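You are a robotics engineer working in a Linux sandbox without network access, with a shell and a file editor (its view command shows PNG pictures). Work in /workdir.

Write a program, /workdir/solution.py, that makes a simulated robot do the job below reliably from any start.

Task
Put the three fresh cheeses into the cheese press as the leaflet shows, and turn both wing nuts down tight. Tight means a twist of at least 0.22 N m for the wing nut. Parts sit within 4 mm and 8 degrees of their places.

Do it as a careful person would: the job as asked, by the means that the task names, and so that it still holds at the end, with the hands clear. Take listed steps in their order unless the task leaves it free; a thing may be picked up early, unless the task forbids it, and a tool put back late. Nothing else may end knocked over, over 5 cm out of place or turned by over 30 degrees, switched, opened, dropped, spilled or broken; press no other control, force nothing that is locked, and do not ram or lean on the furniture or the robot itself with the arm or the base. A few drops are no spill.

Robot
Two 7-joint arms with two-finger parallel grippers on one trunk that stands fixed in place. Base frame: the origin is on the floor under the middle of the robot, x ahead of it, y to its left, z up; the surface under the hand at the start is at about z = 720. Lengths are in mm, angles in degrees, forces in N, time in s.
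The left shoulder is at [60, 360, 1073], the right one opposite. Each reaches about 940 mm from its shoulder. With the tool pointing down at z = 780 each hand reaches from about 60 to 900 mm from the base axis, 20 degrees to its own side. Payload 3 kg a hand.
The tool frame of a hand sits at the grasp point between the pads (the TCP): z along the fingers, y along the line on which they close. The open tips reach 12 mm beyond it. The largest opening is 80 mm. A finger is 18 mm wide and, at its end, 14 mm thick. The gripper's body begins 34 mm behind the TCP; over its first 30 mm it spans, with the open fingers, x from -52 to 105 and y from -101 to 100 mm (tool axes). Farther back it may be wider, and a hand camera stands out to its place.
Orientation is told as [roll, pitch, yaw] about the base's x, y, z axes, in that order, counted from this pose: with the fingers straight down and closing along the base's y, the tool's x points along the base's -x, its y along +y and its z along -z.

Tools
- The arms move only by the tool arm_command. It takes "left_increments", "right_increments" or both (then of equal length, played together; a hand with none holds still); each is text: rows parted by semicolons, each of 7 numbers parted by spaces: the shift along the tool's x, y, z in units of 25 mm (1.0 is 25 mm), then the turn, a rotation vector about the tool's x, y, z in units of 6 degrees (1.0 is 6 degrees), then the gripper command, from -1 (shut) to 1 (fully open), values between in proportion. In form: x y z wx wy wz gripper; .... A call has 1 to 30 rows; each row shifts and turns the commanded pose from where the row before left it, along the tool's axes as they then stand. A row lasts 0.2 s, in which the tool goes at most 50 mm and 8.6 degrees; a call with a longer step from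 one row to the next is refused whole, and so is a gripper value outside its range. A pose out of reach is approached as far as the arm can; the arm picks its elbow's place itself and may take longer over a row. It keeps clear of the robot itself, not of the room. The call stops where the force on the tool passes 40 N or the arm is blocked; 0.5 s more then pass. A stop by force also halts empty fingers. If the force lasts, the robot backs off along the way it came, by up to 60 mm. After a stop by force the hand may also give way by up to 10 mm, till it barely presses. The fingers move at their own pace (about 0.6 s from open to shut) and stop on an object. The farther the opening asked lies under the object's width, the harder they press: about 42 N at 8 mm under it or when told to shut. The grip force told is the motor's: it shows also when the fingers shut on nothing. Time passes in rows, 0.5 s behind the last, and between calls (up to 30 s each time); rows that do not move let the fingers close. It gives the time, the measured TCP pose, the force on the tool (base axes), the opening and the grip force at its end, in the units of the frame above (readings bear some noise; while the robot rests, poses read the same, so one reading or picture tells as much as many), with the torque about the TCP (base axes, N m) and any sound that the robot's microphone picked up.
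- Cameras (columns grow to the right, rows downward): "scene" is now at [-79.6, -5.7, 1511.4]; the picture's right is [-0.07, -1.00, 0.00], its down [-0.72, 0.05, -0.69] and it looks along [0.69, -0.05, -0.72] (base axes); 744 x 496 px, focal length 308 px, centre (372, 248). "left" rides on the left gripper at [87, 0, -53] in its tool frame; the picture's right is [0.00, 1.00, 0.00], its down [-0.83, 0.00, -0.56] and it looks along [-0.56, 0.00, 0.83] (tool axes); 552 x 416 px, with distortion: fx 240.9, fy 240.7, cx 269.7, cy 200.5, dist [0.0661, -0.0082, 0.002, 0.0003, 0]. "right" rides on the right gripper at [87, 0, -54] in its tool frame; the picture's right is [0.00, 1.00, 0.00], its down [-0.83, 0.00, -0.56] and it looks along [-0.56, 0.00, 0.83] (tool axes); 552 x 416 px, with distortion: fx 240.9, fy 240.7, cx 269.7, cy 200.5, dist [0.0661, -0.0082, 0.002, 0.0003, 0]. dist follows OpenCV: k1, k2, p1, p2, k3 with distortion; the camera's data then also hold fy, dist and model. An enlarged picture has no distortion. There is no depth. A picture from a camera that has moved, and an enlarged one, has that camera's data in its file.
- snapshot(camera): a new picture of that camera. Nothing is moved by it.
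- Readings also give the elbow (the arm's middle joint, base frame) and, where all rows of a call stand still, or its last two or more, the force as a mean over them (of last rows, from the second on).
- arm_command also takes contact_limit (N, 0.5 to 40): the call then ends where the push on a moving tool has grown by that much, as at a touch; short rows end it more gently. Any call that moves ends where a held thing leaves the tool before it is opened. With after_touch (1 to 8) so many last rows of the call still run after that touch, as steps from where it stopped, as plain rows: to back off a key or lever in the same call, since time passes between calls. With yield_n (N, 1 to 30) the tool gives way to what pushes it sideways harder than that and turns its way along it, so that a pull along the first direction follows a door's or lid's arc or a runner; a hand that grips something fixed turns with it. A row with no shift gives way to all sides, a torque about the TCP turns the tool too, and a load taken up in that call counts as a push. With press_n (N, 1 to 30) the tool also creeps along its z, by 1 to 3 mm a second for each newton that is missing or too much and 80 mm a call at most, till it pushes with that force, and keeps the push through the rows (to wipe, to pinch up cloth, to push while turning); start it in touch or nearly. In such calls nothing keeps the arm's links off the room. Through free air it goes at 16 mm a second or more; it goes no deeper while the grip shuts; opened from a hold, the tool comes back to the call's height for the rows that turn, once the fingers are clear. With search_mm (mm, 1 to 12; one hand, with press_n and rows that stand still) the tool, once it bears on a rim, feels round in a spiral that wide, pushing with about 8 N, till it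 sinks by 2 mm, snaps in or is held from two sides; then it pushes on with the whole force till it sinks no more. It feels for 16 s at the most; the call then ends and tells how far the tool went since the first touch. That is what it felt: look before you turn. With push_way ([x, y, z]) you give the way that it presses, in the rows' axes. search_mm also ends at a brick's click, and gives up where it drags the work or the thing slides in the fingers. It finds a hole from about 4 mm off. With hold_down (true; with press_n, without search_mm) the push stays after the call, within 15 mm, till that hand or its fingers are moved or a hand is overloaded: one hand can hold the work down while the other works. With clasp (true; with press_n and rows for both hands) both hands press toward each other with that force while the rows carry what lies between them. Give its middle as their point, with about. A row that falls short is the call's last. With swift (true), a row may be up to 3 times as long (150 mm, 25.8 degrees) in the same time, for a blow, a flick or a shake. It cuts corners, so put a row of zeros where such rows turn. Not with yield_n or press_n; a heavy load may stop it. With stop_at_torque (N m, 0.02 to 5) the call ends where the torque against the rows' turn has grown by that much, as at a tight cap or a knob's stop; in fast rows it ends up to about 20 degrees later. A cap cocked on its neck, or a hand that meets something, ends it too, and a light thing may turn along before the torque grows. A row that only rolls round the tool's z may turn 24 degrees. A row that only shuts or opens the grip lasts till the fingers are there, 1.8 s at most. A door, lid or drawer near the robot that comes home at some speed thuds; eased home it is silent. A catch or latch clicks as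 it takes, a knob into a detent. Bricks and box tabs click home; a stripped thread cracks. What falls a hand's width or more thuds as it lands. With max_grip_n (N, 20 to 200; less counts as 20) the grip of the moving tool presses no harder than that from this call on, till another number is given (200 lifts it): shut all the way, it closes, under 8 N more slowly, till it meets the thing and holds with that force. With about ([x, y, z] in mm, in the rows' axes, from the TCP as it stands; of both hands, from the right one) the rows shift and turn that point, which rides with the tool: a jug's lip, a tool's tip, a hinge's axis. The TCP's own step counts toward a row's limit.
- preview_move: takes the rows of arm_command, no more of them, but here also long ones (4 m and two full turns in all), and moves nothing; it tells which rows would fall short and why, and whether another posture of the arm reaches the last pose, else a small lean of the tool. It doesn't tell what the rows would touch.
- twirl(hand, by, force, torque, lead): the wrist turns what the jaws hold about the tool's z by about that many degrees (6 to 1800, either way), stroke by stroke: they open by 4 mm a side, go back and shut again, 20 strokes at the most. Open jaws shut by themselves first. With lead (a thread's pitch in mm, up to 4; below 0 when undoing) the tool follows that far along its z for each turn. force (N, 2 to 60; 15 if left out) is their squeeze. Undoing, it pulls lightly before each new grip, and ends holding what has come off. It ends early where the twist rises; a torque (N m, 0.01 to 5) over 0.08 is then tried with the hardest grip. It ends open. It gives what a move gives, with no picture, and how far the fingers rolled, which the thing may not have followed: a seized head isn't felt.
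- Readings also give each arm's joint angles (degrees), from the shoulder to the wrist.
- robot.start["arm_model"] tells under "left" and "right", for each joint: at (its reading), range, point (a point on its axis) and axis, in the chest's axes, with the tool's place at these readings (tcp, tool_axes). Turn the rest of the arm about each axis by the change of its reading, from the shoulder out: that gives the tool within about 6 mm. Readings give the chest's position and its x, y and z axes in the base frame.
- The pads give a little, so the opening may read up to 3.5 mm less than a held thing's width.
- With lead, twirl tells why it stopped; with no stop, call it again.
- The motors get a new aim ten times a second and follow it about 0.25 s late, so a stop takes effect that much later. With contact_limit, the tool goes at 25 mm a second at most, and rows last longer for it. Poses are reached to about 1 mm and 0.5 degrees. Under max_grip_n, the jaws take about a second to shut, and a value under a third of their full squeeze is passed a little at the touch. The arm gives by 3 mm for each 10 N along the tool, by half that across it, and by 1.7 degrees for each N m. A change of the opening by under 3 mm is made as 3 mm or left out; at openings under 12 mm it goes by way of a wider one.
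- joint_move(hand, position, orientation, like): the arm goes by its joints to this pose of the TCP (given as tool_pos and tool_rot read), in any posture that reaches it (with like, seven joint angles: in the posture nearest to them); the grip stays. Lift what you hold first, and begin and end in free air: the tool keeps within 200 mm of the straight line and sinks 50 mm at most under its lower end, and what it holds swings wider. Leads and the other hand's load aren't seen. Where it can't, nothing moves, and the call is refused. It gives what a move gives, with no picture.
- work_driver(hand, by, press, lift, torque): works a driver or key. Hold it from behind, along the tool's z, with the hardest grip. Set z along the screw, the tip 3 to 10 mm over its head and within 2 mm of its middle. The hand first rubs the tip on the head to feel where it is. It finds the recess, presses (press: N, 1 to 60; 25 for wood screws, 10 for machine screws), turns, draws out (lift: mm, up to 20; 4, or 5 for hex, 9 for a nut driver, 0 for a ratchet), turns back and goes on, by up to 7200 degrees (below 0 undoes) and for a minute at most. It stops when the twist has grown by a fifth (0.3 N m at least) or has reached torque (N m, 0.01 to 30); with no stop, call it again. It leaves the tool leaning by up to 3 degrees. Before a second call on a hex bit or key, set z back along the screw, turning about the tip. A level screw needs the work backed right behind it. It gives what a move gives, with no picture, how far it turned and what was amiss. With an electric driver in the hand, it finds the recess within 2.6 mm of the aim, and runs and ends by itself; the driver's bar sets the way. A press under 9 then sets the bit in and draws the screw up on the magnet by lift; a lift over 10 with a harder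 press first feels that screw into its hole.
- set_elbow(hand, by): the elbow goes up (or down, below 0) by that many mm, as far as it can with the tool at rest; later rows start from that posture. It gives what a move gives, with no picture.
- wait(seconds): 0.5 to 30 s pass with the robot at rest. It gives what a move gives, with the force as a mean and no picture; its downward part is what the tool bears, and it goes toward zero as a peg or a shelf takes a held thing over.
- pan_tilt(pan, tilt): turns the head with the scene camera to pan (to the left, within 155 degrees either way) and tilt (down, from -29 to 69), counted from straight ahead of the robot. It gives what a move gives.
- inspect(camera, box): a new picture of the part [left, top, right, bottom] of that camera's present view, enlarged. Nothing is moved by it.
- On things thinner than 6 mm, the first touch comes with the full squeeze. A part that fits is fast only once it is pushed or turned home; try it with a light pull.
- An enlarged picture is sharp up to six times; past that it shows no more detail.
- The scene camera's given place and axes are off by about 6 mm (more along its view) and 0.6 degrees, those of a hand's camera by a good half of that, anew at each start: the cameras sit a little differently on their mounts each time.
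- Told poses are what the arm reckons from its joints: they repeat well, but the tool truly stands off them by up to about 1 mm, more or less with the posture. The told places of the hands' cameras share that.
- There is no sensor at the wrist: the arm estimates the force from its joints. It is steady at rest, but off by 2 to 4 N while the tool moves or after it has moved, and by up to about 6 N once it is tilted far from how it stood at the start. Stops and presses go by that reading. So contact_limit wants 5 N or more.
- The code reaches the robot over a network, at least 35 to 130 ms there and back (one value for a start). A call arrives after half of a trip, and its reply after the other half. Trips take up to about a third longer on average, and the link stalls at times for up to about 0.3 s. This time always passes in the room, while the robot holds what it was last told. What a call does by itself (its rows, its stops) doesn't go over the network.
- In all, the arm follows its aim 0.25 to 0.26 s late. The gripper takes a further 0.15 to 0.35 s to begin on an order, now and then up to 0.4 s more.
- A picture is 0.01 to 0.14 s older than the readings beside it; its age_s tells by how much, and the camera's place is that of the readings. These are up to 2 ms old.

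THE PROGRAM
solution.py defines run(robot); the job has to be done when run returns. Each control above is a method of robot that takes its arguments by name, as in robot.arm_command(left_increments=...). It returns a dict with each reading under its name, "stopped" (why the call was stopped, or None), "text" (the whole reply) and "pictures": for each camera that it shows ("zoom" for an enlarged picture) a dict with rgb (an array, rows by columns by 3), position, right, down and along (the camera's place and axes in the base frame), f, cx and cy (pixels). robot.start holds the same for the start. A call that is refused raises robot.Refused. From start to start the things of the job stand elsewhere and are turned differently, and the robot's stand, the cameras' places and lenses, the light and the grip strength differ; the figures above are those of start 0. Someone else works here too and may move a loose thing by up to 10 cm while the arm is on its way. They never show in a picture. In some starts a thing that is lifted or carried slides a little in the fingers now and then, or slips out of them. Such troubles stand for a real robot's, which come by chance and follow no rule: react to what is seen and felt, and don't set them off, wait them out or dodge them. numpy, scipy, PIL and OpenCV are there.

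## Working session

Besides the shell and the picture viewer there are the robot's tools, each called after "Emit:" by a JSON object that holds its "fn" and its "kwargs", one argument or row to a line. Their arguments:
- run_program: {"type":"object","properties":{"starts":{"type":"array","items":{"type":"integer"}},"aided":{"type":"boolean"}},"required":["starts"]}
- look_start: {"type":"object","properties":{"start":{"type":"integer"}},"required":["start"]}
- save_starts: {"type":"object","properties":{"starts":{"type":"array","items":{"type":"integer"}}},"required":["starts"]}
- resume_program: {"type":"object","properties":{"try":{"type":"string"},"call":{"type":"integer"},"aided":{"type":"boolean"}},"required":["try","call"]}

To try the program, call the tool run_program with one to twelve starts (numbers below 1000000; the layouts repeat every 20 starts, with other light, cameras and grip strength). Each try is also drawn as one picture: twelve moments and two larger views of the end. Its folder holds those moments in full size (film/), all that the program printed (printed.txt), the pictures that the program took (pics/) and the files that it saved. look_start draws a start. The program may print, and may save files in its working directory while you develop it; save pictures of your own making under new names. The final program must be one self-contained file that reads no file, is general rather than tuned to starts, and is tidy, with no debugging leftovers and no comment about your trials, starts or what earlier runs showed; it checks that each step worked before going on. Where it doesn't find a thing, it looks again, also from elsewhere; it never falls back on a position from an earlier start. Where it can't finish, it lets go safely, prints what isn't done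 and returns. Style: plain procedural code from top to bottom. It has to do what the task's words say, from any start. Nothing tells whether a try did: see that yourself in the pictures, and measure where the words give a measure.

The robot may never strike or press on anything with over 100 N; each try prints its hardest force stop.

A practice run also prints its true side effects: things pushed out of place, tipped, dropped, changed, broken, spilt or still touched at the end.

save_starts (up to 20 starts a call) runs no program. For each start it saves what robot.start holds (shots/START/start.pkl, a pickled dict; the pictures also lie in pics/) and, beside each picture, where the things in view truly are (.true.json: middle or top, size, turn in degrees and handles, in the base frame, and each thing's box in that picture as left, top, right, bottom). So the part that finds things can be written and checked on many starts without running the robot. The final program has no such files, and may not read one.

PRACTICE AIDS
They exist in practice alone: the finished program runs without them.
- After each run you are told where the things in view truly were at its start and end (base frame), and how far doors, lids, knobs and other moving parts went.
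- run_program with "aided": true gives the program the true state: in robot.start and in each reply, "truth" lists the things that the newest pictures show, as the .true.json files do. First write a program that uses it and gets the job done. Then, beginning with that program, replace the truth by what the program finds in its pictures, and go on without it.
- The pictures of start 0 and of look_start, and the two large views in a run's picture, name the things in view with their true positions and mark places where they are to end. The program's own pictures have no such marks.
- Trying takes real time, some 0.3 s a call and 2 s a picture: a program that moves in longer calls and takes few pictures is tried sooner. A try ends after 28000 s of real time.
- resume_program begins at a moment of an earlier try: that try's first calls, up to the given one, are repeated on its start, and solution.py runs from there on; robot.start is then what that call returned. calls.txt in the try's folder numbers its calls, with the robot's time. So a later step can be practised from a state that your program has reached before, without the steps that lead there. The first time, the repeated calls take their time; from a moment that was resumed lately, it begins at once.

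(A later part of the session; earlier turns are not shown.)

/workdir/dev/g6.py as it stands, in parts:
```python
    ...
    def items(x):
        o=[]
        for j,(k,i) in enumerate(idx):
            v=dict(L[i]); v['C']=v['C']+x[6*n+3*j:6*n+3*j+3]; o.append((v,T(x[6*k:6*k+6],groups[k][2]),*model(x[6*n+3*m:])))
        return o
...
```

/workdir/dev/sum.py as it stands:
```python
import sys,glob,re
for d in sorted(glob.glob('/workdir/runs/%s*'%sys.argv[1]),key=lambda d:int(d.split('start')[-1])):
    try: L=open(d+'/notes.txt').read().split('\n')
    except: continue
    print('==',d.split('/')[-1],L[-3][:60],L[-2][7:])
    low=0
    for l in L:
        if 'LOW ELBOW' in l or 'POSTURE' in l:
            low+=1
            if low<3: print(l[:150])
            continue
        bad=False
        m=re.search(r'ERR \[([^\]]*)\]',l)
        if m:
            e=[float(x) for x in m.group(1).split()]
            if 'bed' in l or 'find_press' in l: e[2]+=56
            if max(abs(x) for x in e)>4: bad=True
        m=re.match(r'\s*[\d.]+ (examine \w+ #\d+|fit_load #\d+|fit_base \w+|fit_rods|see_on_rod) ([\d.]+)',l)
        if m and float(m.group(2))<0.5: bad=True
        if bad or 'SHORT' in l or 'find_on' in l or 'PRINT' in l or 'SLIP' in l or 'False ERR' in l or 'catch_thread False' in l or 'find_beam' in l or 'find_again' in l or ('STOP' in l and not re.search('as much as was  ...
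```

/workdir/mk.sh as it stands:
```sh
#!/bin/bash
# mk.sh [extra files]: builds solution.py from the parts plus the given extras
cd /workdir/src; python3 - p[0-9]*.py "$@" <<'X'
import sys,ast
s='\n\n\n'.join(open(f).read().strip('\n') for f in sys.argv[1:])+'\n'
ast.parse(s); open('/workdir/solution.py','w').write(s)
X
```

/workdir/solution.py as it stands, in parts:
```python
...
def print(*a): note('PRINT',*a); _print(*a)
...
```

Emit:
{"fn": "run_program", "kwargs": {
  "starts": [152,153,154,155,156,157,158,159,160,161,162,163],
  "aided": true
}}

```text
start 152: the program ran to its end; ended at 1316 s after 761 calls; force stops 0; side effects: none; picture: runs/057_start152/film.png
truly, at the start (base frame, mm): press bed middle [771.0, -71.0, 802.0], turned 92.0 degrees; cheese mould middle [686.0, 261.0, 761.0], turned 134.0 degrees; fresh cheese middle [633.0, -256.0, 752.0], turned -171.0 degrees; wooden follower middle [648.0, 149.0, 751.0], turned 90.0 degrees; cheese mould middle [856.0, 249.0, 756.0], turned 3.0 degrees; fresh cheese middle [625.0, -330.0, 752.0], turned 79.0 degrees; wooden follower middle [585.0, 354.0, 746.0], turned 119.0 degrees; cheese mould middle [695.0, 361.0, 761.0], turned -145.0 degrees; fresh cheese middle [782.0, -476.0, 747.0], turned 152.0 degrees; wooden follower middle [825.0, 351.0, 751.0], turned 94.0 degrees; press beam middle [648.0, -40.0, 751.0], turned -90.0 degrees; wing nut middle [611.0, -483.0, 729.0], turned -159.0 degrees; wing nut middle [714.0, -344.0, 739.0], turned -144.0 degrees; draining board middle [720.0, -40.0, 731.0], turned -90.0 degrees
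truly, at the end (base frame, mm): press bed middle [771.0, -72.0, 802.0], turned 92.0 degrees; cheese mould middle [767.0, 5.0, 787.0], turned 59.0 degrees; fresh cheese middle [767.0, 5.0, 780.0], turned -146.0 degrees; wooden follower middle [773.0, -150.0, 821.0], turned -46.0 degrees; cheese mould middle [772.0, -72.0, 787.0], turned -41.0 degrees; wooden follower middle [767.0, 5.0, 821.0], turned 32.0 degrees; cheese mould middle [773.0, -149.0, 787.0], turned -157.0 degrees; wooden follower middle [772.0, -72.0, 821.0], turned 52.0 degrees; press beam middle [770.0, -72.0, 851.0], turned -88.0 degrees; wing nut middle [775.0, -200.0, 871.0], turned 135.0 degrees; wing nut middle [766.0, 56.0, 871.0], turned -90.0 degrees; wrapped cheese middle [595.0, -720.0, 740.0], turned -94.0 degrees; pasta box middle [690.0, -740.0, 750.0], turned -87.0 degrees
put the left cheese in: a cheese is not where it was
The press is filled and both nuts are tight.

start 153: the program ran to its end; ended at 1380 s after 818 calls; force stops 0; side effects: none; picture: runs/057_start153/film.png
truly, at the start (base frame, mm): press bed middle [775.0, 56.0, 802.0], turned -90.0 degrees; cheese mould middle [672.0, 266.0, 761.0], turned -90.0 degrees; fresh cheese middle [674.0, -161.0, 752.0], turned 175.0 degrees; wooden follower middle [593.0, 474.0, 746.0], turned -63.0 degrees; cheese mould middle [672.0, 356.0, 761.0], turned -90.0 degrees; fresh cheese middle [696.0, -314.0, 752.0], turned -8.0 degrees; wooden follower middle [856.0, 493.0, 746.0], turned -28.0 degrees; cheese mould middle [726.0, 454.0, 761.0], turned 71.0 degrees; fresh cheese middle [815.0, -235.0, 750.0], turned 173.0 degrees; wooden follower middle [836.0, 411.0, 751.0], turned 87.0 degrees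; press beam middle [653.0, 57.0, 751.0], turned -90.0 degrees; wing nut middle [812.0, -354.0, 739.0], turned 161.0 degrees; wing nut middle [589.0, -243.0, 729.0], turned -171.0 degrees; draining board middle [725.0, 56.0, 731.0], turned -90.0 degrees
truly, at the end (base frame, mm): press bed middle [774.0, 55.0, 802.0], turned -91.0 degrees; cheese mould middle [775.0, 55.0, 787.0], turned -76.0 degrees; wooden follower middle [773.0, -24.0, 821.0], turned -3.0 degrees; cheese mould middle [773.0, -23.0, 787.0], turned -76.0 degrees; wooden follower middle [775.0, 56.0, 821.0], turned -73.0 degrees; cheese mould middle [775.0, 134.0, 787.0], turned 15.0 degrees; wooden follower middle [775.0, 134.0, 821.0], turned 131.0 degrees; press beam middle [774.0, 56.0, 851.0], turned -91.0 degrees; wing nut middle [771.0, -73.0, 871.0], turned 4.0 degrees; wing nut middle [777.0, 183.0, 870.0], turned 90.0 degrees; wrapped cheese middle [595.0, -620.0, 740.0], turned -94.0 degrees; pasta box middle [690.0, -640.0, 750.0], turned -87.0 degrees
put the right mould in: the mould has slipped out of the left hand
start the right nut: the nut has slipped out of the right hand
The press is filled and both nuts are tight.

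start 154: the program ran to its end; ended at 1223 s after 745 calls; force stops 0; side effects: none; picture: runs/057_start154/film.png
truly, at the start (base frame, mm): press bed middle [775.0, -70.0, 802.0], turned -88.0 degrees; cheese mould middle [760.0, 149.0, 761.0], turned -32.0 degrees; fresh cheese middle [739.0, -280.0, 751.0], turned 176.0 degrees; wooden follower middle [580.0, 129.0, 746.0], turned 3.0 degrees; cheese mould middle [638.0, 224.0, 761.0], turned -122.0 degrees; fresh cheese middle [612.0, -360.0, 747.0], turned 13.0 degrees; wooden follower middle [851.0, 264.0, 746.0], turned 71.0 degrees; cheese mould middle [622.0, 328.0, 761.0], turned -94.0 degrees; fresh cheese middle [777.0, -515.0, 745.0], turned -70.0 degrees; wooden follower middle [760.0, 339.0, 751.0], turned -177.0 degrees; press beam middle [653.0, -75.0, 751.0], turned -88.0 degrees; wing nut middle [813.0, -383.0, 739.0], turned 39.0 degrees; wing nut middle [628.0, -414.0, 736.0], turned -158.0 degrees; draining board middle [725.0, -72.0, 731.0], turned -88.0 degrees; cheese press leaflet middle [1023.0, -184.0, 853.0], turned -75.0 degrees
truly, at the end (base frame, mm): press bed middle [774.0, -70.0, 802.0], turned -89.0 degrees; cheese mould middle [774.0, -70.0, 787.0], turned -36.0 degrees; wooden follower middle [777.0, -149.0, 821.0], turned -24.0 degrees; cheese mould middle [776.0, -148.0, 787.0], turned 149.0 degrees; wooden follower middle [775.0, -70.0, 821.0], turned 27.0 degrees; cheese mould middle [772.0, 8.0, 787.0], turned -173.0 degrees; wooden follower middle [772.0, 9.0, 821.0], turned 44.0 degrees; press beam middle [775.0, -70.0, 851.0], turned -89.0 degrees; wing nut middle [776.0, -198.0, 871.0], turned -59.0 degrees; wing nut middle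 [772.0, 58.0, 871.0], turned -88.0 degrees; wrapped cheese middle [595.0, -770.0, 740.0], turned -94.0 degrees
The press is filled and both nuts are tight.

start 155: the program ran to its end; ended at 1274 s after 784 calls; force stops 1, the hardest at 40 N; side effects: none; picture: runs/057_start155/film.png
truly, at the start (base frame, mm): press bed middle [778.0, 6.0, 802.0], turned -90.0 degrees; cheese mould middle [637.0, 212.0, 761.0], turned -66.0 degrees; fresh cheese middle [581.0, -208.0, 746.0], turned -84.0 degrees; wooden follower middle [778.0, 221.0, 751.0], turned -90.0 degrees; cheese mould middle [671.0, 329.0, 761.0], turned -145.0 degrees; fresh cheese middle [643.0, -290.0, 752.0], turned -156.0 degrees; wooden follower middle [818.0, 301.0, 751.0], turned -108.0 degrees; cheese mould middle [644.0, 457.0, 756.0], turned -116.0 degrees; fresh cheese middle [624.0, -407.0, 752.0], turned -50.0 degrees; wooden follower middle [779.0, 417.0, 751.0], turned -157.0 degrees; press beam middle [656.0, 6.0, 751.0], turned -90.0 degrees; wing nut middle [731.0, -373.0, 739.0], turned -126.0 degrees; wing nut middle [832.0, -202.0, 739.0], turned -53.0 degrees; draining board middle [728.0, 6.0, 731.0], turned -90.0 degrees
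truly, at the end (base frame, mm): press bed middle [775.0, 8.0, 802.0], turned -90.0 degrees; cheese mould middle [775.0, -70.0, 787.0], turned -126.0 degrees; wooden follower middle [775.0, 85.0, 821.0], turned -113.0 degrees; cheese mould middle [777.0, 8.0, 787.0], turned -137.0 degrees; wooden follower middle [777.0, 8.0, 821.0], turned -150.0 degrees; cheese mould middle [775.0, 86.0, 787.0], turned 147.0 degrees; wooden follower middle [775.0, -69.0, 821.0], turned -160.0 degrees; press beam middle [776.0, 7.0, 851.0], turned -90.0 degrees; wing nut middle [775.0, -120.0, 871.0], turned -43.0 degrees; wing nut middle [775.0, 136.0, 871.0], turned -170.0 degrees; wrapped cheese middle [595.0, -670.0, 740.0], turned -94.0 degrees; pasta box middle [690.0, -690.0, 750.0], turned -87.0 degrees
start the right nut: the nut has slipped out of the right hand
The press is filled and both nuts are tight.

start 156: the program ran to its end; ended at 1169 s after 720 calls; force stops 0; side effects: none; picture: runs/057_start156/film.png
truly, at the start (base frame, mm): press bed middle [741.0, 10.0, 802.0], turned -88.0 degrees; cheese mould middle [596.0, 211.0, 761.0], turned 100.0 degrees; fresh cheese middle [752.0, -230.0, 750.0], turned -54.0 degrees; wooden follower middle [811.0, 426.0, 746.0], turned 39.0 degrees; cheese mould middle [821.0, 215.0, 756.0], turned 82.0 degrees; fresh cheese middle [770.0, -439.0, 745.0], turned -141.0 degrees; wooden follower middle [706.0, 377.0, 751.0], turned -158.0 degrees; cheese mould middle [595.0, 371.0, 761.0], turned 151.0 degrees; fresh cheese middle [657.0, -307.0, 752.0], turned -133.0 degrees; wooden follower middle [692.0, 223.0, 751.0], turned -72.0 degrees; press beam middle [619.0, 6.0, 751.0], turned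 -88.0 degrees; wing nut middle [665.0, -446.0, 729.0], turned -10.0 degrees; wing nut middle [821.0, -298.0, 729.0], turned -104.0 degrees; draining board middle [691.0, 8.0, 731.0], turned -88.0 degrees
truly, at the end (base frame, mm): press bed middle [741.0, 10.0, 802.0], turned -88.0 degrees; cheese mould middle [743.0, -69.0, 787.0], turned 50.0 degrees; wooden follower middle [742.0, 9.0, 821.0], turned -5.0 degrees; cheese mould middle [742.0, 9.0, 787.0], turned 42.0 degrees; wooden follower middle [739.0, 87.0, 821.0], turned 178.0 degrees; cheese mould middle [739.0, 88.0, 787.0], turned 59.0 degrees; wooden follower middle [744.0, -70.0, 821.0], turned -56.0 degrees; press beam middle [741.0, 10.0, 851.0], turned -88.0 degrees; wing nut middle [745.0, -118.0, 871.0], turned -127.0 degrees; wing nut middle [738.0, 138.0, 871.0], turned 142.0 degrees; wrapped cheese middle [595.0, -670.0, 740.0], turned -94.0 degrees; pasta box middle [690.0, -690.0, 750.0], turned -87.0 degrees
put the left mould in: a mould is not where it was
The press is filled and both nuts are tight.

start 157: the program ran to its end; ended at 1342 s after 835 calls; force stops 0; side effects: none; picture: runs/057_start157/film.png
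truly, at the start (base frame, mm): press bed middle [774.0, -7.0, 802.0], turned -87.0 degrees; cheese mould middle [639.0, 389.0, 761.0], turned 117.0 degrees; fresh cheese middle [769.0, -243.0, 750.0], turned -78.0 degrees; wooden follower middle [677.0, 276.0, 751.0], turned -74.0 degrees; cheese mould middle [582.0, 293.0, 758.0], turned -90.0 degrees; fresh cheese middle [797.0, -446.0, 746.0], turned -140.0 degrees; wooden follower middle [750.0, 200.0, 751.0], turned -60.0 degrees; cheese mould middle [846.0, 261.0, 756.0], turned 18.0 degrees; fresh cheese middle [679.0, -462.0, 745.0], turned 92.0 degrees; wooden follower middle [834.0, 349.0, 747.0], turned -132.0 degrees; press beam middle [652.0, -14.0, 751.0], turned -87.0 degrees; wing nut middle [614.0, -308.0, 729.0], turned -161.0 degrees; wing nut middle [701.0, -358.0, 741.0], turned -74.0 degrees; draining board middle [724.0, -10.0, 731.0], turned -87.0 degrees
truly, at the end (base frame, mm): press bed middle [772.0, -6.0, 802.0], turned -88.0 degrees; cheese mould middle [770.0, 72.0, 787.0], turned 22.0 degrees; wooden follower middle [776.0, -84.0, 821.0], turned -61.0 degrees; cheese mould middle [775.0, -83.0, 787.0], turned -120.0 degrees; wooden follower middle [770.0, 72.0, 821.0], turned -74.0 degrees; cheese mould middle [773.0, -5.0, 787.0], turned -24.0 degrees; wooden follower middle [772.0, -5.0, 821.0], turned -175.0 degrees; press beam middle [772.0, -6.0, 851.0], turned -88.0 degrees; wing nut middle [775.0, -134.0, 871.0], turned -116.0 degrees; wing nut middle [769.0, 122.0, 871.0], turned -170.0 degrees; wrapped cheese middle [595.0, -720.0, 740.0], turned -94.0 degrees; pasta box middle [690.0, -740.0, 750.0], turned -87.0 degrees
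put the right mould in: the mould has slipped out of the right hand
put the right cheese in: a cheese is not where it was
start the right nut: the nut has slipped out of the right hand
The press is filled and both nuts are tight.

start 158: the program ran to its end; ended at 1205 s after 742 calls; force stops 0; side effects: none; picture: runs/057_start158/film.png
truly, at the start (base frame, mm): press bed middle [758.0, -147.0, 802.0], turned -90.0 degrees; cheese mould middle [844.0, 123.0, 756.0], turned 6.0 degrees; fresh cheese middle [701.0, -349.0, 752.0], turned 139.0 degrees; wooden follower middle [738.0, 47.0, 751.0], turned -113.0 degrees; cheese mould middle [655.0, 153.0, 761.0], turned -90.0 degrees; fresh cheese middle [568.0, -486.0, 743.0], turned -140.0 degrees; wooden follower middle [634.0, 58.0, 751.0], turned 119.0 degrees; cheese mould middle [575.0, 273.0, 756.0], turned -135.0 degrees; fresh cheese middle [734.0, -440.0, 750.0], turned -49.0 degrees; wooden follower middle [834.0, 303.0, 741.0], turned -179.0 degrees; press beam middle [636.0, -146.0, 751.0], turned -90.0 degrees; wing nut middle [678.0, -597.0, 729.0], turned 14.0 degrees; wing nut middle [828.0, -497.0, 729.0], turned 2.0 degrees; draining board middle [708.0, -147.0, 731.0], turned -90.0 degrees; cheese press leaflet middle [982.0, -367.0, 853.0], turned -96.0 degrees
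truly, at the end (base frame, mm): press bed middle [757.0, -148.0, 802.0], turned -91.0 degrees; cheese mould middle [758.0, -149.0, 787.0], turned -29.0 degrees; wooden follower middle [760.0, -69.0, 821.0], turned -34.0 degrees; cheese mould middle [756.0, -226.0, 787.0], turned -126.0 degrees; wooden follower middle [756.0, -226.0, 821.0], turned 60.0 degrees; cheese mould middle [759.0, -70.0, 787.0], turned 172.0 degrees; wooden follower middle [759.0, -149.0, 821.0], turned 148.0 degrees; press beam middle [757.0, -148.0, 851.0], turned -90.0 degrees; wing nut middle [759.0, -20.0, 871.0], turned -44.0 degrees; wing nut middle [755.0, -276.0, 870.0], turned -141.0 degrees
The press is filled and both nuts are tight.

start 159: the program ran to its end; ended at 1255 s after 778 calls; force stops 0; side effects: none; picture: runs/057_start159/film.png
truly, at the start (base frame, mm): press bed middle [770.0, 10.0, 802.0], turned -90.0 degrees; cheese mould middle [684.0, 296.0, 761.0], turned 108.0 degrees; fresh cheese middle [588.0, -264.0, 745.0], turned 15.0 degrees; wooden follower middle [771.0, 310.0, 751.0], turned -121.0 degrees; cheese mould middle [858.0, 221.0, 756.0], turned 8.0 degrees; fresh cheese middle [808.0, -225.0, 750.0], turned 25.0 degrees; wooden follower middle [585.0, 231.0, 746.0], turned -8.0 degrees; cheese mould middle [695.0, 458.0, 756.0], turned -169.0 degrees; fresh cheese middle [706.0, -344.0, 752.0], turned -6.0 degrees; wooden follower middle [822.0, 444.0, 749.0], turned -131.0 degrees; press beam middle [648.0, 10.0, 751.0], turned -90.0 degrees; wing nut middle [721.0, -204.0, 739.0], turned -72.0 degrees; wing nut middle [655.0, -206.0, 741.0], turned -114.0 degrees; draining board middle [720.0, 10.0, 731.0],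 turned -90.0 degrees
truly, at the end (base frame, mm): press bed middle [769.0, 9.0, 802.0], turned -90.0 degrees; cheese mould middle [770.0, -70.0, 787.0], turned 115.0 degrees; wooden follower middle [770.0, 86.0, 821.0], turned -137.0 degrees; cheese mould middle [770.0, 8.0, 787.0], turned -29.0 degrees; wooden follower middle [770.0, -70.0, 821.0], turned -44.0 degrees; cheese mould middle [770.0, 86.0, 787.0], turned 93.0 degrees; wooden follower middle [771.0, 8.0, 821.0], turned 170.0 degrees; press beam middle [770.0, 9.0, 851.0], turned -91.0 degrees; wing nut middle [770.0, 137.0, 871.0], turned -94.0 degrees; wing nut middle [769.0, -119.0, 871.0], turned -117.0 degrees; wrapped cheese middle [595.0, -670.0, 740.0], turned -94.0 degrees; pasta box middle [690.0, -690.0, 750.0], turned -87.0 degrees
put the left follower in: a follower is not where it was
The press is filled and both nuts are tight.

start 160: the program ran to its end; ended at 1272 s after 782 calls; force stops 0; side effects: none; picture: runs/057_start160/film.png
truly, at the start (base frame, mm): press bed middle [801.0, -42.0, 802.0], turned 88.0 degrees; cheese mould middle [678.0, 165.0, 761.0], turned -90.0 degrees; fresh cheese middle [718.0, -280.0, 752.0], turned -79.0 degrees; wooden follower middle [753.0, 192.0, 751.0], turned -100.0 degrees; cheese mould middle [678.0, 255.0, 761.0], turned -90.0 degrees; fresh cheese middle [817.0, -484.0, 746.0], turned 15.0 degrees; wooden follower middle [831.0, 253.0, 751.0], turned -169.0 degrees; cheese mould middle [612.0, 408.0, 756.0], turned 75.0 degrees; fresh cheese middle [791.0, -363.0, 750.0], turned -157.0 degrees; wooden follower middle [757.0, 399.0, 747.0], turned 70.0 degrees; press beam middle [663.0, -45.0,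 751.0], turned -90.0 degrees; wing nut middle [615.0, -334.0, 729.0], turned -179.0 degrees; wing nut middle [674.0, -477.0, 731.0], turned -177.0 degrees; draining board middle [735.0, -45.0, 731.0], turned -90.0 degrees
truly, at the end (base frame, mm): press bed middle [788.0, -44.0, 802.0], turned 88.0 degrees; cheese mould middle [786.0, -121.0, 787.0], turned 163.0 degrees; wooden follower middle [791.0, 35.0, 821.0], turned -147.0 degrees; cheese mould middle [789.0, -43.0, 787.0], turned -80.0 degrees; wooden follower middle [788.0, -43.0, 821.0], turned 159.0 degrees; cheese mould middle [791.0, 35.0, 787.0], turned -23.0 degrees; wooden follower middle [786.0, -122.0, 821.0], turned -23.0 degrees; press beam middle [789.0, -45.0, 851.0], turned -92.0 degrees; wing nut middle [793.0, 84.0, 871.0], turned 40.0 degrees; wing nut middle [784.0, -172.0, 870.0], turned 11.0 degrees; wrapped cheese middle [595.0, -720.0, 740.0], turned -94.0 degrees; pasta box middle [690.0, -740.0, 750.0], turned -87.0 degrees
The press is filled and both nuts are tight.

start 161: the program ran to its end; ended at 1309 s after 826 calls; force stops 1, the hardest at 40 N; side effects: none; picture: runs/057_start161/film.png
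truly, at the start (base frame, mm): press bed middle [779.0, 91.0, 802.0], turned -92.0 degrees; cheese mould middle [649.0, 306.0, 761.0], turned -76.0 degrees; fresh cheese middle [631.0, -122.0, 752.0], turned 80.0 degrees; wooden follower middle [743.0, 356.0, 751.0], turned -35.0 degrees; cheese mould middle [605.0, 476.0, 756.0], turned 87.0 degrees; fresh cheese middle [663.0, -193.0, 752.0], turned -92.0 degrees; wooden follower middle [838.0, 381.0, 751.0], turned 0.0 degrees; cheese mould middle [750.0, 481.0, 761.0], turned -75.0 degrees; fresh cheese middle [583.0, -246.0, 745.0], turned 116.0 degrees; wooden follower middle [657.0, 389.0, 751.0], turned 79.0 degrees; press beam middle [657.0, 95.0, 751.0], turned -92.0 degrees; wing nut middle [843.0, -176.0, 729.0], turned 83.0 degrees; wing nut middle [796.0, -307.0, 739.0], turned 77.0 degrees; draining board middle [729.0, 93.0, 731.0], turned -92.0 degrees; cheese press leaflet middle [997.0, -75.0, 853.0], turned -92.0 degrees
truly, at the end (base frame, mm): press bed middle [778.0, 91.0, 802.0], turned -92.0 degrees; cheese mould middle [778.0, 90.0, 787.0], turned -79.0 degrees; fresh cheese middle [776.0, 12.0, 780.0], turned 124.0 degrees; wooden follower middle [781.0, 168.0, 821.0], turned -67.0 degrees; cheese mould middle [780.0, 169.0, 787.0], turned -16.0 degrees; wooden follower middle [778.0, 90.0, 821.0], turned -36.0 degrees; cheese mould middle [776.0, 12.0, 787.0], turned -77.0 degrees; wooden follower middle [777.0, 12.0, 821.0], turned 80.0 degrees; press beam middle [778.0, 91.0, 851.0], turned -92.0 degrees; wing nut middle [773.0, -37.0, 870.0], turned -135.0 degrees; wing nut middle [783.0, 219.0, 871.0], turned -84.0 degrees; wrapped cheese middle [595.0, -620.0, 740.0], turned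 -94.0 degrees; pasta box middle [690.0, -640.0, 750.0], turned -87.0 degrees
The press is filled and both nuts are tight.

start 162: the program ran to its end; ended at 1343 s after 831 calls; force stops 0; side effects: none; picture: runs/057_start162/film.png
truly, at the start (base frame, mm): press bed middle [769.0, -72.0, 802.0], turned -88.0 degrees; cheese mould middle [669.0, 162.0, 761.0], turned 19.0 degrees; fresh cheese middle [629.0, -332.0, 752.0], turned -170.0 degrees; wooden follower middle [774.0, 121.0, 751.0], turned -3.0 degrees; cheese mould middle [840.0, 321.0, 757.0], turned 6.0 degrees; fresh cheese middle [722.0, -363.0, 752.0], turned -86.0 degrees; wooden follower middle [645.0, 378.0, 741.0], turned 26.0 degrees; cheese mould middle [671.0, 259.0, 761.0], turned 164.0 degrees; fresh cheese middle [797.0, -290.0, 750.0], turned 97.0 degrees; wooden follower middle [777.0, 242.0, 751.0], turned -14.0 degrees; press beam middle [647.0, -76.0, 751.0], turned -88.0 degrees; wing nut middle [822.0, -394.0, 739.0], turned 162.0 degrees; wing nut middle [825.0, -467.0, 739.0], turned -120.0 degrees; draining board middle [719.0, -74.0, 731.0], turned -88.0 degrees
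truly, at the end (base frame, mm): press bed middle [766.0, -72.0, 802.0], turned -89.0 degrees; cheese mould middle [768.0, -151.0, 787.0], turned -73.0 degrees; wooden follower middle [765.0, -72.0, 821.0], turned -3.0 degrees; cheese mould middle [766.0, -72.0, 787.0], turned -44.0 degrees; wooden follower middle [768.0, -151.0, 821.0], turned -127.0 degrees; cheese mould middle [766.0, 7.0, 787.0], turned 94.0 degrees; fresh cheese middle [766.0, -71.0, 780.0], turned 151.0 degrees; wooden follower middle [767.0, 8.0, 821.0], turned 61.0 degrees; press beam middle [767.0, -71.0, 851.0], turned -89.0 degrees; wing nut middle [764.0, 56.0, 871.0], turned -88.0 degrees; wing nut middle [767.0, -200.0, 871.0], turned -89.0 degrees; wrapped cheese middle [595.0, -720.0, 740.0], turned -94.0 degrees; pasta box middle [690.0, -740.0, 750.0], turned -87.0 degrees
put the left mould in: the mould has slipped out of the left hand
start the left nut: the nut has slipped out of the right hand
The press is filled and both nuts are tight.

start 163: the program ran to its end; ended at 1277 s after 803 calls; force stops 0; side effects: none; picture: runs/057_start163/film.png
truly, at the start (base frame, mm): press bed middle [754.0, 44.0, 802.0], turned -90.0 degrees; cheese mould middle [680.0, 250.0, 761.0], turned 92.0 degrees; fresh cheese middle [583.0, -173.0, 747.0], turned -98.0 degrees; wooden follower middle [824.0, 262.0, 749.0], turned 115.0 degrees; cheese mould middle [648.0, 343.0, 761.0], turned -90.0 degrees; fresh cheese middle [719.0, -163.0, 750.0], turned -61.0 degrees; wooden follower middle [840.0, 364.0, 746.0], turned 159.0 degrees; cheese mould middle [574.0, 440.0, 757.0], turned 48.0 degrees; fresh cheese middle [654.0, -356.0, 752.0], turned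 58.0 degrees; wooden follower middle [581.0, 246.0, 749.0], turned 84.0 degrees; press beam middle [632.0, 43.0, 751.0], turned -90.0 degrees; wing nut middle [803.0, -165.0, 739.0], turned 125.0 degrees; wing nut middle [832.0, -350.0, 729.0], turned -102.0 degrees; draining board middle [704.0, 44.0, 731.0], turned -90.0 degrees
truly, at the end (base frame, mm): press bed middle [752.0, 43.0, 802.0], turned -91.0 degrees; cheese mould middle [752.0, 42.0, 787.0], turned 98.0 degrees; wooden follower middle [753.0, 41.0, 821.0], turned 73.0 degrees; cheese mould middle [752.0, -35.0, 787.0], turned -45.0 degrees; wooden follower middle [755.0, 121.0, 821.0], turned -142.0 degrees; cheese mould middle [754.0, 121.0, 787.0], turned -64.0 degrees; wooden follower middle [753.0, -35.0, 821.0], turned 100.0 degrees; press beam middle [753.0, 42.0, 851.0], turned -91.0 degrees; wing nut middle [751.0, -85.0, 871.0], turned -125.0 degrees; wing nut middle [754.0, 171.0, 871.0], turned -81.0 degrees; wrapped cheese middle [595.0, -620.0, 740.0], turned -94.0 degrees; pasta box middle [690.0, -640.0, 750.0], turned -87.0 degrees
The press is filled and both nuts are tight.
```

```bash
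cd /workdir; python3 dev/sum.py 057 | grep -v POSTURE; for s in 155 161; do echo == $s; grep -B8 -A6 "passed its limit" runs/057_start$s/notes.txt | cut -c1-220; done; for s in $(seq 152 163); do echo -n "$s: "; awk '/SAVE tighten/{f=1} f && / stroke /{printf "%s%s%s ", substr($3,1,1), $4, ($5=="True"?"!":"")}' runs/057_start$s/notes.txt; echo; done
```

```text
== 057_start152 1315.6 cpu 107 calls 761 pics 142 real 2138
 322.6 PRINT put the left cheese in: a cheese is not where it was
 333.1 find_again cheese missing []
1315.6 PRINT The press is filled and both nuts are tight.
== 057_start153 1380.2 cpu 122 calls 818 pics 153 real 2390
 160.6   SLIP left mould rows 38 from [725. 455. 808.] at [659. 109. 806.] to [774. -22. 823.] F 0.1 
 160.6 PRINT put the right mould in: the mould has slipped out of the left hand
 172.7 find_again mould missing []
 601.3 fit_rods 0.00 d [0. 0. 0.] [-0. -0.  0.]
 658.6   SLIP right nut rows 19 from [ 803. -358.  779.] at [ 710. -342.  773.] to [ 594. -322.  754.] F 29.8 
 658.6 PRINT start the right nut: the nut has slipped out of the right hand
 673.0 find_again nut missing []
1380.2 PRINT The press is filled and both nuts are tight.
== 057_start154 1222.7 cpu 97 calls 745 pics 142 real 2010
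1222.7 PRINT The press is filled and both nuts are tight.
== 057_start155 1273.8 cpu 119 calls 784 pics 148 real 2247
 593.1   STOP arm_command stopped in row 1 (right hand): the force on the tool passed its limit at 40 N (the readings are from after the
 596.0 fit_load #101 0.56 d [-1.5  2.  -2.1] [13.2  0.1  6.4] ERR [-2.7  4.1 -4.5] tilt 98.4/106
 599.7   SLIP right nut rows 52 from [ 833. -200.  779.] at [ 824. -206.  824.] to [ 600. -371.  756.] F 30.8 
 599.7 PRINT start the right nut: the nut has slipped out of the right hand
 613.4 find_again nut missing []
1034.9   STOP arm_command stopped in row 1 (left hand): it sank and bears again, or is held from two sides; the commanded pose is now th
1273.8 PRINT The press is filled and both nuts are tight.
== 057_start156 1168.5 cpu 104 calls 720 pics 138 real 1946
 192.6 PRINT put the left mould in: a mould is not where it was
 202.1 find_again mould missing []
1168.5 PRINT The press is filled and both nuts are tight.
== 057_start157 1341.6 cpu 125 calls 835 pics 156 real 2215
 167.5   SLIP right mould rows 40 from [576. 293. 803.] at [624. 108. 807.] to [779. -85. 822.] F 0.1 
 167.5 PRINT put the right mould in: the mould has slipped out of the right hand
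 180.2 find_again mould missing []
 325.1 PRINT put the right cheese in: a cheese is not where it was
 334.9 find_again cheese missing []
 703.7   SLIP right nut rows 5 from [ 623. -394.  739.] at [ 622. -395.  762.] to [ 623. -394.  764.] F 0.1 
 703.7 PRINT start the right nut: the nut has slipped out of the right hand
 716.4 find_again nut missing []
 857.9   STOP arm_command stopped in row 1 (right hand): it sank and bears again, or is held from two sides; the commanded pose is now t
1341.6 PRINT The press is filled and both nuts are tight.
== 057_start158 1205.0 cpu 102 calls 742 pics 140 real 2143
 257.0 fit_base bed 0.49 d [ 0.2  0.3 -0. ] [-0. -0.  0.] ERR [  1.1   0.3 -56. ] tilt 0.0/0
1205.0 PRINT The press is filled and both nuts are tight.
== 057_start159 1255.0 cpu 103 calls 778 pics 144 real 2096
 442.9 PRINT put the left follower in: a follower is not where it was
 454.7 find_again follower missing []
 742.8   STOP arm_command stopped in row 1 (right hand): it sank and bears again, or is held from two sides; the commanded pose is now t
1255.0 PRINT The press is filled and both nuts are tight.
== 057_start160 1271.8 cpu 110 calls 782 pics 148 real 2310
1271.8 PRINT The press is filled and both nuts are tight.
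== 057_start161 1308.7 cpu 123 calls 826 pics 155 real 2204
 618.6   STOP arm_command stopped in row 1 (left hand): the force on the tool passed its limit at 40 N (the readings are from after the 
1308.7 PRINT The press is filled and both nuts are tight.
== 057_start162 1343.1 cpu 116 calls 831 pics 154 real 2243
 205.4   SLIP left mould rows 30 from [672. 258. 808.] at [632.  32. 808.] to [767.   4. 823.] F 0.1 
 205.4 PRINT put the left mould in: the mould has slipped out of the left hand
 218.7 find_again mould missing []
 900.3   SLIP right nut rows 19 from [ 814. -399.  778.] at [ 779. -409.  772.] to [ 601. -456.  753.] F 18.7 
 900.3 PRINT start the left nut: the nut has slipped out of the right hand
 915.0 find_again nut missing []
1343.1 PRINT The press is filled and both nuts are tight.
== 057_start163 1277.2 cpu 109 calls 803 pics 149 real 2120
 802.1   STOP arm_command stopped in row 1 (right hand): it sank and bears again, or is held from two sides; the commanded pose is now t
1277.2 PRINT The press is filled and both nuts are tight.
== 155
 575.4 examine nut #97 0.63 d [ 1.4  0.5 -3.9] [-16.6 -10.7  -1.8] ERR [ 1.   1.3 -0. ] tilt 90.3/90
 575.4 choose nut->('bed', 0) none cpu 78
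 575.4 choose nut->('board', 0) none cpu 78
 575.4 choose nut->('board', 81) none cpu 78
 575.4 choose ->('board', 90) right nut at [ 842. -194.  739.] lean 90 hold [ 3. 14. 10.] 74 w 11 sw 4,-17 roll 72 cpu 79
 584.5 examine nut #99 0.78 d [-0.5 -0.4 -0.1] [-0.7 -0.2 -0.5] ERR [ 0.5  1.  -0. ] tilt 90.1/90
 586.0 examine nut #100 0.73 d [-0.  -0.9 -0. ] [-0.4 -0.2 -0.2] ERR [ 0.4  0.1 -0.1] tilt 89.9/90
 591.9 reach_for [-0.2 -0.4 -0.6] F [3.1, 1.4, -0.2]
 593.1   STOP arm_command stopped in row 1 (right hand): the force on the tool passed its limit at 40 N (the readings are from after the
 594.4 grip 11.0 6.7
 596.0 fit_load #101 0.56 d [-1.5  2.  -2.1] [13.2  0.1  6.4] ERR [-2.7  4.1 -4.5] tilt 98.4/106
 599.7   STOP arm_command stopped in row 5 (right hand): the held thing left the tool; the commanded pose is now the measured one
 599.7   SLIP right nut rows 52 from [ 833. -200.  779.] at [ 824. -206.  824.] to [ 600. -371.  756.] F 30.8 
 599.7 PRINT start the right nut: the nut has slipped out of the right hand
 599.7 SAVE recover_1_420 call 420
== 161
 576.6 line_up sw 6,10 roll 67
 597.8 examine nut #103 0.62 d [-3.9 -2.1  1.7] [ 14.3 -13.9   0.6] ERR [-1.7  0.1 -0.1] tilt 94.1/90
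 597.8 choose nut->('bed', 0) none cpu 82
 597.8 choose nut->('board', 0) none cpu 86
 597.8 choose ->('board', 81) left nut at [578.  -8. 730.] lean 94 hold [ 0. 15.  6.] 90 w 11 sw 14,-14 roll 139 cpu 86
 609.8 examine nut #105 0.71 d [ 2.2 -0.2 -0.1] [-0.1  0.4 -0.2] ERR [ 0.5 -0.  -0.1] tilt 93.8/90
 611.2 examine nut #106 0.70 d [ 0.7  0.7 -0.1] [0.3 0.4 0.1] ERR [ 1.1  0.6 -0.1] tilt 93.3/90
 617.6 reach_for [ 0.7 -0.3 -0.5] F [2.0, 0.6, -0.2]
 618.6   STOP arm_command stopped in row 1 (left hand): the force on the tool passed its limit at 40 N (the readings are from after the 
 619.9 grip 10.5 29.4
 621.5 fit_load #107 0.73 d [ 0.5 -1.   1.1] [-5.6  0.3 -0.4] ERR [-0.3  0.7  1.6] tilt 96.1/94
 631.0 fit_load #108 0.77 d [-0.3  0.5 -0. ] [ 0.5  0.  -1.3] ERR [-1.2 -0.7 -0.5] tilt 81.0/80
 631.0 line_up sw -6,-12 roll -2
 634.5   STOP arm_command stopped in row 9 (left hand): the force on the tool changed by as much as was asked; the commanded pose now li
 637.5 feel_for_edge d [-1.3  0.1] now [727.7  92.4] true [[729.0, 93.0]]
152: r120 r120 l120 l120 r119 r120 l32! r53! l12! r12! 
153: r120 r120 l120 l120 r119 r120 l119 l101! r12! l12! 
154: r120 r62! l120 l120 r13! l24! r13! l14! 
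155: r120 r54! l120 l59! r12! l12! 
156: r120 r120 l120 l103! r22! l13! 
157: r120 r115! l120 l57! r14! l13! 
158: r120 r120 r120 r64! r119 r86! r13! r14! 
159: r120 r120 l120 l120 r14! l45! r14! l13! 
160: r120 r120 l120 l120 r120 r120 l82! r120 r61! l14! r13! 
161: r120 r120 l120 l120 r120 r91! l37! r18! l14! 
162: r120 r99! l120 l120 r14! l120 l96! r15! l14! 
163: r120 r120 l120 l120 r11! l120 l92! r14! l14! 
```

```bash
cd /workdir; cp -r src bak/src_271050; ./mk.sh; wc solution.py; awk 'length>118' solution.py | wc -l; python3 - <<'X'
import ast,re,collections
s=open('/workdir/solution.py').read(); t=ast.parse(s)
names=collections.Counter(n.id for n in ast.walk(t) if isinstance(n,ast.Name) and isinstance(n.ctx,ast.Load))
top=[]
for n in t.body:
    if isinstance(n,(ast.FunctionDef,ast.ClassDef)): top.append(n.name)
    elif isinstance(n,ast.Assign): top+=[m.id for tg in n.targets for m in ast.walk(tg) if isinstance(m,ast.Name)]
    elif isinstance(n,(ast.Import,ast.ImportFrom)): top+=[(a.asname or a.name) for a in n.names]
print('unused',[n for n in top if names[n]==0]); print('dups',[n for n,c in collections.Counter(top).items() if c>1])
import builtins
for f in t.body:
    if isinstance(f,ast.FunctionDef):
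        loads={n.id for n in ast.walk(f) if isinstance(n,ast.Name) and isinstance(n.ctx,ast.Load)}
        stores={n.id for n in ast.walk(f) if isinstance(n,ast.Name) and isinstance(n.ctx,ast.Store)}|{a.arg for a in ast.walk(f) if isinstance(a,ast.arg)}|{n.name for n in ast.walk(f) if isinstance(n,(ast.FunctionDef,ast.ExceptHandler)) and n is not f and n.name}
        u=stores-loads-{'_'}
        if u: print(f.name,'unused local',u)
        u=loads-stores-set(top)-set(dir(builtins))
        if u: print(f.name,'undefined',u)
        u=(stores&set(top))
        if u: print(f.name,'shadows',u)
attrs=collections.Counter((n.attr,type(n.ctx).__name__) for n in ast.walk(t) if isinstance(n,ast.Attribute) and isinstance(n.value,ast.Name) and n.value.id=='world')
print(attrs)
X
cat src/p2_shapes.py
```

```text
 1990 12059 90011 solution.py
0
unused ['run']
dups []
attitude shadows {'roll'}
rows_along shadows {'grip'}
pose_cost shadows {'roll'}
stances shadows {'roll'}
nut_holds shadows {'roll'}
Counter({('table', 'Load'): 23, ('things', 'Load'): 13, ('middle', 'Load'): 8, ('mount', 'Load'): 7, ('reading', 'Load'): 5, ('things', 'Store'): 4, ('lost_at', 'Store'): 2, ('middle', 'Store'): 2, ('reading', 'Store'): 2, ('jaws', 'Load'): 2, ('lens', 'Load'): 2, ('robot', 'Load'): 2, ('lost_at', 'Load'): 2, ('jaws', 'Store'): 1, ('table', 'Store'): 1, ('bed_start', 'Store'): 1, ('robot', 'Store'): 1, ('lens', 'Store'): 1, ('mount', 'Store'): 1, ('bed_start', 'Load'): 1})
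# ---------------------------------------------------------------- shapes
# A shape's origin is the middle of its foot. Its edges are rows of a point and a direction,
# as seen from an eye; its gap tells how far points lie outside it.

RECESSES = (-78.0, 0.0, 78.0)
RODS = (-128.0, 128.0)
RECESS_FLOOR, BED_TOP, BEAM_SEAT, NUT_SEAT, ROD_TOP = 26.0, 32.0, 112.0, 130.0, 144.0
MOULD_FLOOR = 4.0
SEAT = {"mould": RECESS_FLOOR, "cheese": 30.0, "follower": 70.0}
HEIGHT = {"mould": 62.0, "cheese": 40.0, "follower": 42.0, "beam": 18.0, "nut": 22.0,
          "bed": BED_TOP, "rods": ROD_TOP, "board": 10.0, "leaflet": 265.0}
RADIUS = {"mould": 43.0, "cheese": 33.0, "follower": 34.0, "beam": 150.0, "nut": 24.0,
          "bed": 185.0, "board": 440.0, "leaflet": 270.0}
GIRTH = {"mould": 30.0, "cheese": 25.5, "follower": 26.0, "nut": 9.5}
WING = np.array([(8.6, 2.7), (17, 5), (21, 14), (19, 22), (12.2, 22), (7.2, 11)])
WING_HALF = 1.8
BOARD_BOXES = np.array([[-112, -425, -20, 112, 425, 10], [-100, -415, 0, -10, -161, 12],
                        [-100, -90, 0, -44, -80, 22], [-100, 80, 0, -44, 90, 22],
                        [52, -283, 0, 58, -277, 20], [52, -373, 0, 58, -367, 20]], float).reshape(-1, 2, 3)
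FINGER_EDGES = np.array([
    [8.95, 9.45, 9.5, 9.16, 9.45, -5.55], [8.74, 14.51, 8.88, 9.15, 14.43, -6.0],
    [8.71, 8.03, -6.19, -9.17, 8.05, -6.17], [9.44, 7.86, -6.24, 10.22, 17.63, -22.44],
    [-8.92, 7.95, -6.03, -9.52, 16.2, -21.02], [9.19, 15.61, -6.04, 10.58, 24.0, -20.81],
    [8.54, 2.01, 9.62, 8.68, 12.5, 9.78], [8.74, 1.0, -5.55, 8.73, 7.0, -5.57],
    [-9.01, 2.01, -5.49, -9.07, 7.0, -5.6]]).reshape(-1, 2, 3)
FINGER_BOXES = np.array([[-9, 0, -6, 9, 14, 12], [-10, 4, -14, 10, 20, -6],
                         [-11, 10, -34, 11, 27, -14]], float).reshape(-1, 2, 3)
BODY_BOXES = np.array([[-19, -101, -110, 19, 101, -34], [-52, -17, -81, -19, 17, -44],
                       [75, -15, -83, 109, 15, -50], [19, -8, -100, 80, 8, -68],
                       [-42, -42, -260, 42, 42, -110]], float).reshape(-1, 2, 3)
FOREARM_BOXES = np.array([[-48, 0, -50, 53, 130, 50], [-160, 0, -50, -48, 103, 50]], float).reshape(-1, 2, 3)


def ring(radius, z, y=0.0, spacing=3.5):
    angle = np.linspace(0, 2 * np.pi, max(12, int(2 * np.pi * radius / spacing)), endpoint=False)
    cos, sin, zero = np.cos(angle), np.sin(angle), 0 * angle
    return np.c_[radius * cos, y + radius * sin, z + zero, -sin, cos, zero]


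def line(start, end, spacing=3.5):
    start, along = np.array(start, float), np.subtract(end, start)
    count = max(2, int(norm(along) / spacing))
    share = (np.arange(count)[:, None] + 0.8) / (count + 0.6)
    return np.c_[start + share * along, np.tile(unit(along), (count, 1))]


def flanks(eye, radius, low, high, y=0.0, spacing=3.5):
    """The two outlines of an upright cylinder."""
    sight = eye[:2] - (0, y)
    half = np.arccos(min(1.0, radius / max(norm(sight), 1e-6)))
    feet = [(radius * np.cos(a), y + radius * np.sin(a))
            for a in np.arctan2(sight[1], sight[0]) + np.array([half, -half])]
    return np.vstack([line((*foot, low), (*foot, high), spacing) for foot in feet])


def outline(corners, spacing):
    return np.vstack([line(a, b, spacing) for a, b in zip(corners, np.roll(corners, -1, axis=0))])


def block_edges(half_x, half_y, height, long_spacing, short_spacing):
    corners = np.array([(1, 1, 0), (-1, 1, 0), (-1, -1, 0), (1, -1, 0)]) * (half_x, half_y, 0)
    edges = [line(corners[i - 1] + z * Z, corners[i] + z * Z, short_spacing if i % 2 else long_spacing)
             for i in range(4) for z in (0, height)]
    return np.vstack(edges + [line(corner, corner + height * Z) for corner in corners])


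@lru_cache(maxsize=None)
def fixed_edges(kind):
    """The edges of a shape that are the same from every side."""
    if kind == "mould":
        edges = [ring(30, 62), ring(26.6, 62), ring(26.6, MOULD_FLOOR), ring(30, 3)]
    elif kind == "cheese":
        edges = [ring(22.5, 40), ring(25.5, 36), ring(25.5, 4), ring(22.5, 0)]
    elif kind == "follower":
        edges = [ring(26, 10), ring(26, 3), ring(12, 10), ring(12, 41, spacing=2), ring(11, 42)]
    elif kind == "beam":
        edges = [block_edges(16, 148, 18, 10, 2.5)] + [ring(4.9, z, y, 1.1) for y in RODS for z in (0, 18)]
    elif kind == "rods":
        edges = [ring(radius, z, y, 0.8) for y in RODS for radius, z in ((2.9, ROD_TOP), (4, ROD_TOP - 1.3))]
    elif kind == "bed":
        edges = [block_edges(48, 148, BED_TOP, 4, 4)] + [ring(31, BED_TOP, y) for y in RECESSES]
    elif kind == "nut":
        edges = [ring(radius, z, spacing=2) for radius in (9, 4.3) for z in (0, 11)]
        edges += [outline([(side * x, face * WING_HALF, z) for x, z in WING], 2)
                  for side in (1, -1) for face in (1, -1)]
    elif kind == "board":
        edges = [outline([(112, 425, 10), (-112, 425, 10), (-112, -425, 10), (112, -425, 10)], 8)]
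    else:
        foot, up = np.array([-96.0, 0, 0]), np.array([138.0, 0, 265]) / 300
        edges = [line(foot + h * up - 200 * Y, foot + h * up + 200 * Y, 10) for h in (0, 10, 141, 273, 300)]
        edges += [line(foot + y * Y, foot + y * Y + 273 * up, 10) for y in (-210, -100, 0, 100, 210)]
    return np.vstack(edges)


def shape_edges(kind, eye):
    """The fixed edges of a shape, and the outlines of its round parts."""
    edges = [fixed_edges(kind)]
    if kind == "mould":
        edges += [flanks(eye, 30, 3, 62)]
    elif kind == "cheese":
        edges += [flanks(eye, 25.5, 4, 36)]
    elif kind == "follower":
        edges += [flanks(eye, 12, 10, 41, spacing=2.5), flanks(eye, 26, 3, 10)]
    elif kind == "nut":
        edges += [flanks(eye, 9, 0, 11, spacing=1.5)]
    elif kind == "bed":
        edges += [flanks(eye, 4, BED_TOP + 10, ROD_TOP - 2, y) for y in RODS]
    elif kind == "rods":
        edges += [flanks(eye, 4, ROD_TOP - 40, ROD_TOP - 1.3, y, 2) for y in RODS]
    return np.vstack(edges)


def box_gap(points, low, high):
    x, y, z = (np.maximum(low[i] - points[..., i], points[..., i] - high[i]) for i in range(3))
    outside = np.sqrt(np.maximum(x, 0) ** 2 + np.maximum(y, 0) ** 2 + np.maximum(z, 0) ** 2)
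    return outside + np.minimum(np.maximum(np.maximum(x, y), z), 0)


def round_gap(points, heights, radii, y=0.0):
    z = points[..., 2]
    out = np.hypot(points[..., 0], points[..., 1] - y) - np.interp(z, heights, radii)
    up = np.maximum(heights[0] - z, z - heights[-1])
    return np.hypot(np.maximum(out, 0), np.maximum(up, 0)) + np.minimum(np.maximum(out, up), 0)


def shape_gap(kind, points):
    if kind == "mould":
        return np.maximum(round_gap(points, (0, 3, 62), (28, 30, 30)),
                          -round_gap(points, (MOULD_FLOOR, 99), (26.6, 26.6)))
    if kind == "cheese":
        return round_gap(points, (0, 4, 36, 40), (22.5, 25.5, 25.5, 22.5))
    if kind == "follower":
        return np.minimum(round_gap(points, (0, 3, 10), (24, 26, 26)),
                          round_gap(points, (5, 41, 42), (12, 12, 11)))
    if kind == "board":
        return np.min([box_gap(points, *box) for box in BOARD_BOXES], axis=0)
    half = np.abs(points * (1, 1, 0)) + points * Z
    if kind == "beam":
        return np.maximum(box_gap(half, (-16, -148, 0), (16, 148, 18)),
                          -round_gap(half, (-9, 27), (4.9, 4.9), RODS[1]))
    if kind == "bed":
        gap = box_gap(half, (-48, -148, 0), (48, 148, BED_TOP))
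        for y in RECESSES[1:]:
            gap = np.maximum(gap, -round_gap(half, (RECESS_FLOOR, 60), (31, 31), y))
        return np.minimum(gap, shape_gap("rods", points))
    if kind == "rods":
        return round_gap(half, (0, ROD_TOP - 1.3, ROD_TOP), (4, 4, 2.9), RODS[1])
    if kind == "nut":
        sides = unit(np.roll(WING, -1, axis=0) - WING) @ [[0, -1], [1, 0]]
        wing = (half[..., ::2] @ sides.T - (sides * WING).sum(1)).max(-1)
        hub = np.maximum(round_gap(half, (0, 11), (9, 9)), -round_gap(half, (-9, 20), (4.3, 4.3)))
        return np.minimum(hub, np.maximum(wing, half[..., 1] - WING_HALF))
    face = (points - (-96, 0, 0)) @ unit(np.array([-265.0, 0, 138]))
    return np.maximum(face, box_gap(points, (-96, -210, 0), (96, 210, 265)))


@lru_cache(maxsize=None)
def inner_points(kind):
    """Points spread through the inside of a shape."""
    edges = fixed_edges(kind)[:, :3]
    points = np.random.default_rng(0).uniform(edges.min(0), edges.max(0), (8000, 3))
    if kind == "nut":
        points[::2, 1] /= 9
    return points[shape_gap(kind, points) < -0.7][:150]


def finger_boxes(width):
    boxes = FINGER_BOXES + (0, width / 2, 0)
    return np.concatenate([boxes, np.sort(boxes * (1, -1, 1), axis=1)])


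def finger_edges(width):
    return np.vstack([line(*(ends + width / 2 * Y) * (1, side, 1), 1.5)
                      for ends in FINGER_EDGES for side in (1, -1)])


def box_skin(boxes, spacing):
    """Points that cover the faces of boxes."""
    skins = []
    for low, high in boxes:
        ticks = [np.linspace(a, b, int(np.ceil((b - a) / spacing)) + 1) for a, b in zip(low, high)]
        grid = np.stack(np.meshgrid(*ticks), axis=-1).reshape(-1, 3)
        skins.append(grid[(np.isclose(grid, low) | np.isclose(grid, high)).any(1)])
    return np.vstack(skins)


@lru_cache(maxsize=None)
def hand_skin(width):
    """Points on the fingers, and points on the rest of the hand."""
    fingers = finger_boxes(width)
    tips = fingers[:, 0, 2] >= -6
    return (np.vstack([box_skin(fingers[tips], 4), box_skin(fingers[~tips], 9)]),
            np.vstack([box_skin(BODY_BOXES[:-1], 10), box_skin(BODY_BOXES[-1:], 25)]))


FOREARM_SKIN = box_skin(FOREARM_BOXES, 20)


def make_thing(kind, pose):
    return SimpleNamespace(kind=kind, pose=pose, placed=False, hand=None, grasp=None)


def middle(kind, pose):
    return apply(pose, HEIGHT[kind] / 2 * Z)


def gap_to(thing, points):
    return shape_gap(thing.kind, apply(inv(thing.pose), points))


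def things_of(kind, placed=None):
    return [thing for thing in world.things if thing.kind == kind and placed in (None, thing.placed)]


def the(kind):
    return things_of(kind)[0]


def lose(thing, why):
    """Forgets where a thing is, so that it is looked for anew."""
    world.things = [other for other in world.things if other is not thing]
    world.lost_at = middle(thing.kind, thing.pose)
    raise Trouble(why)
```

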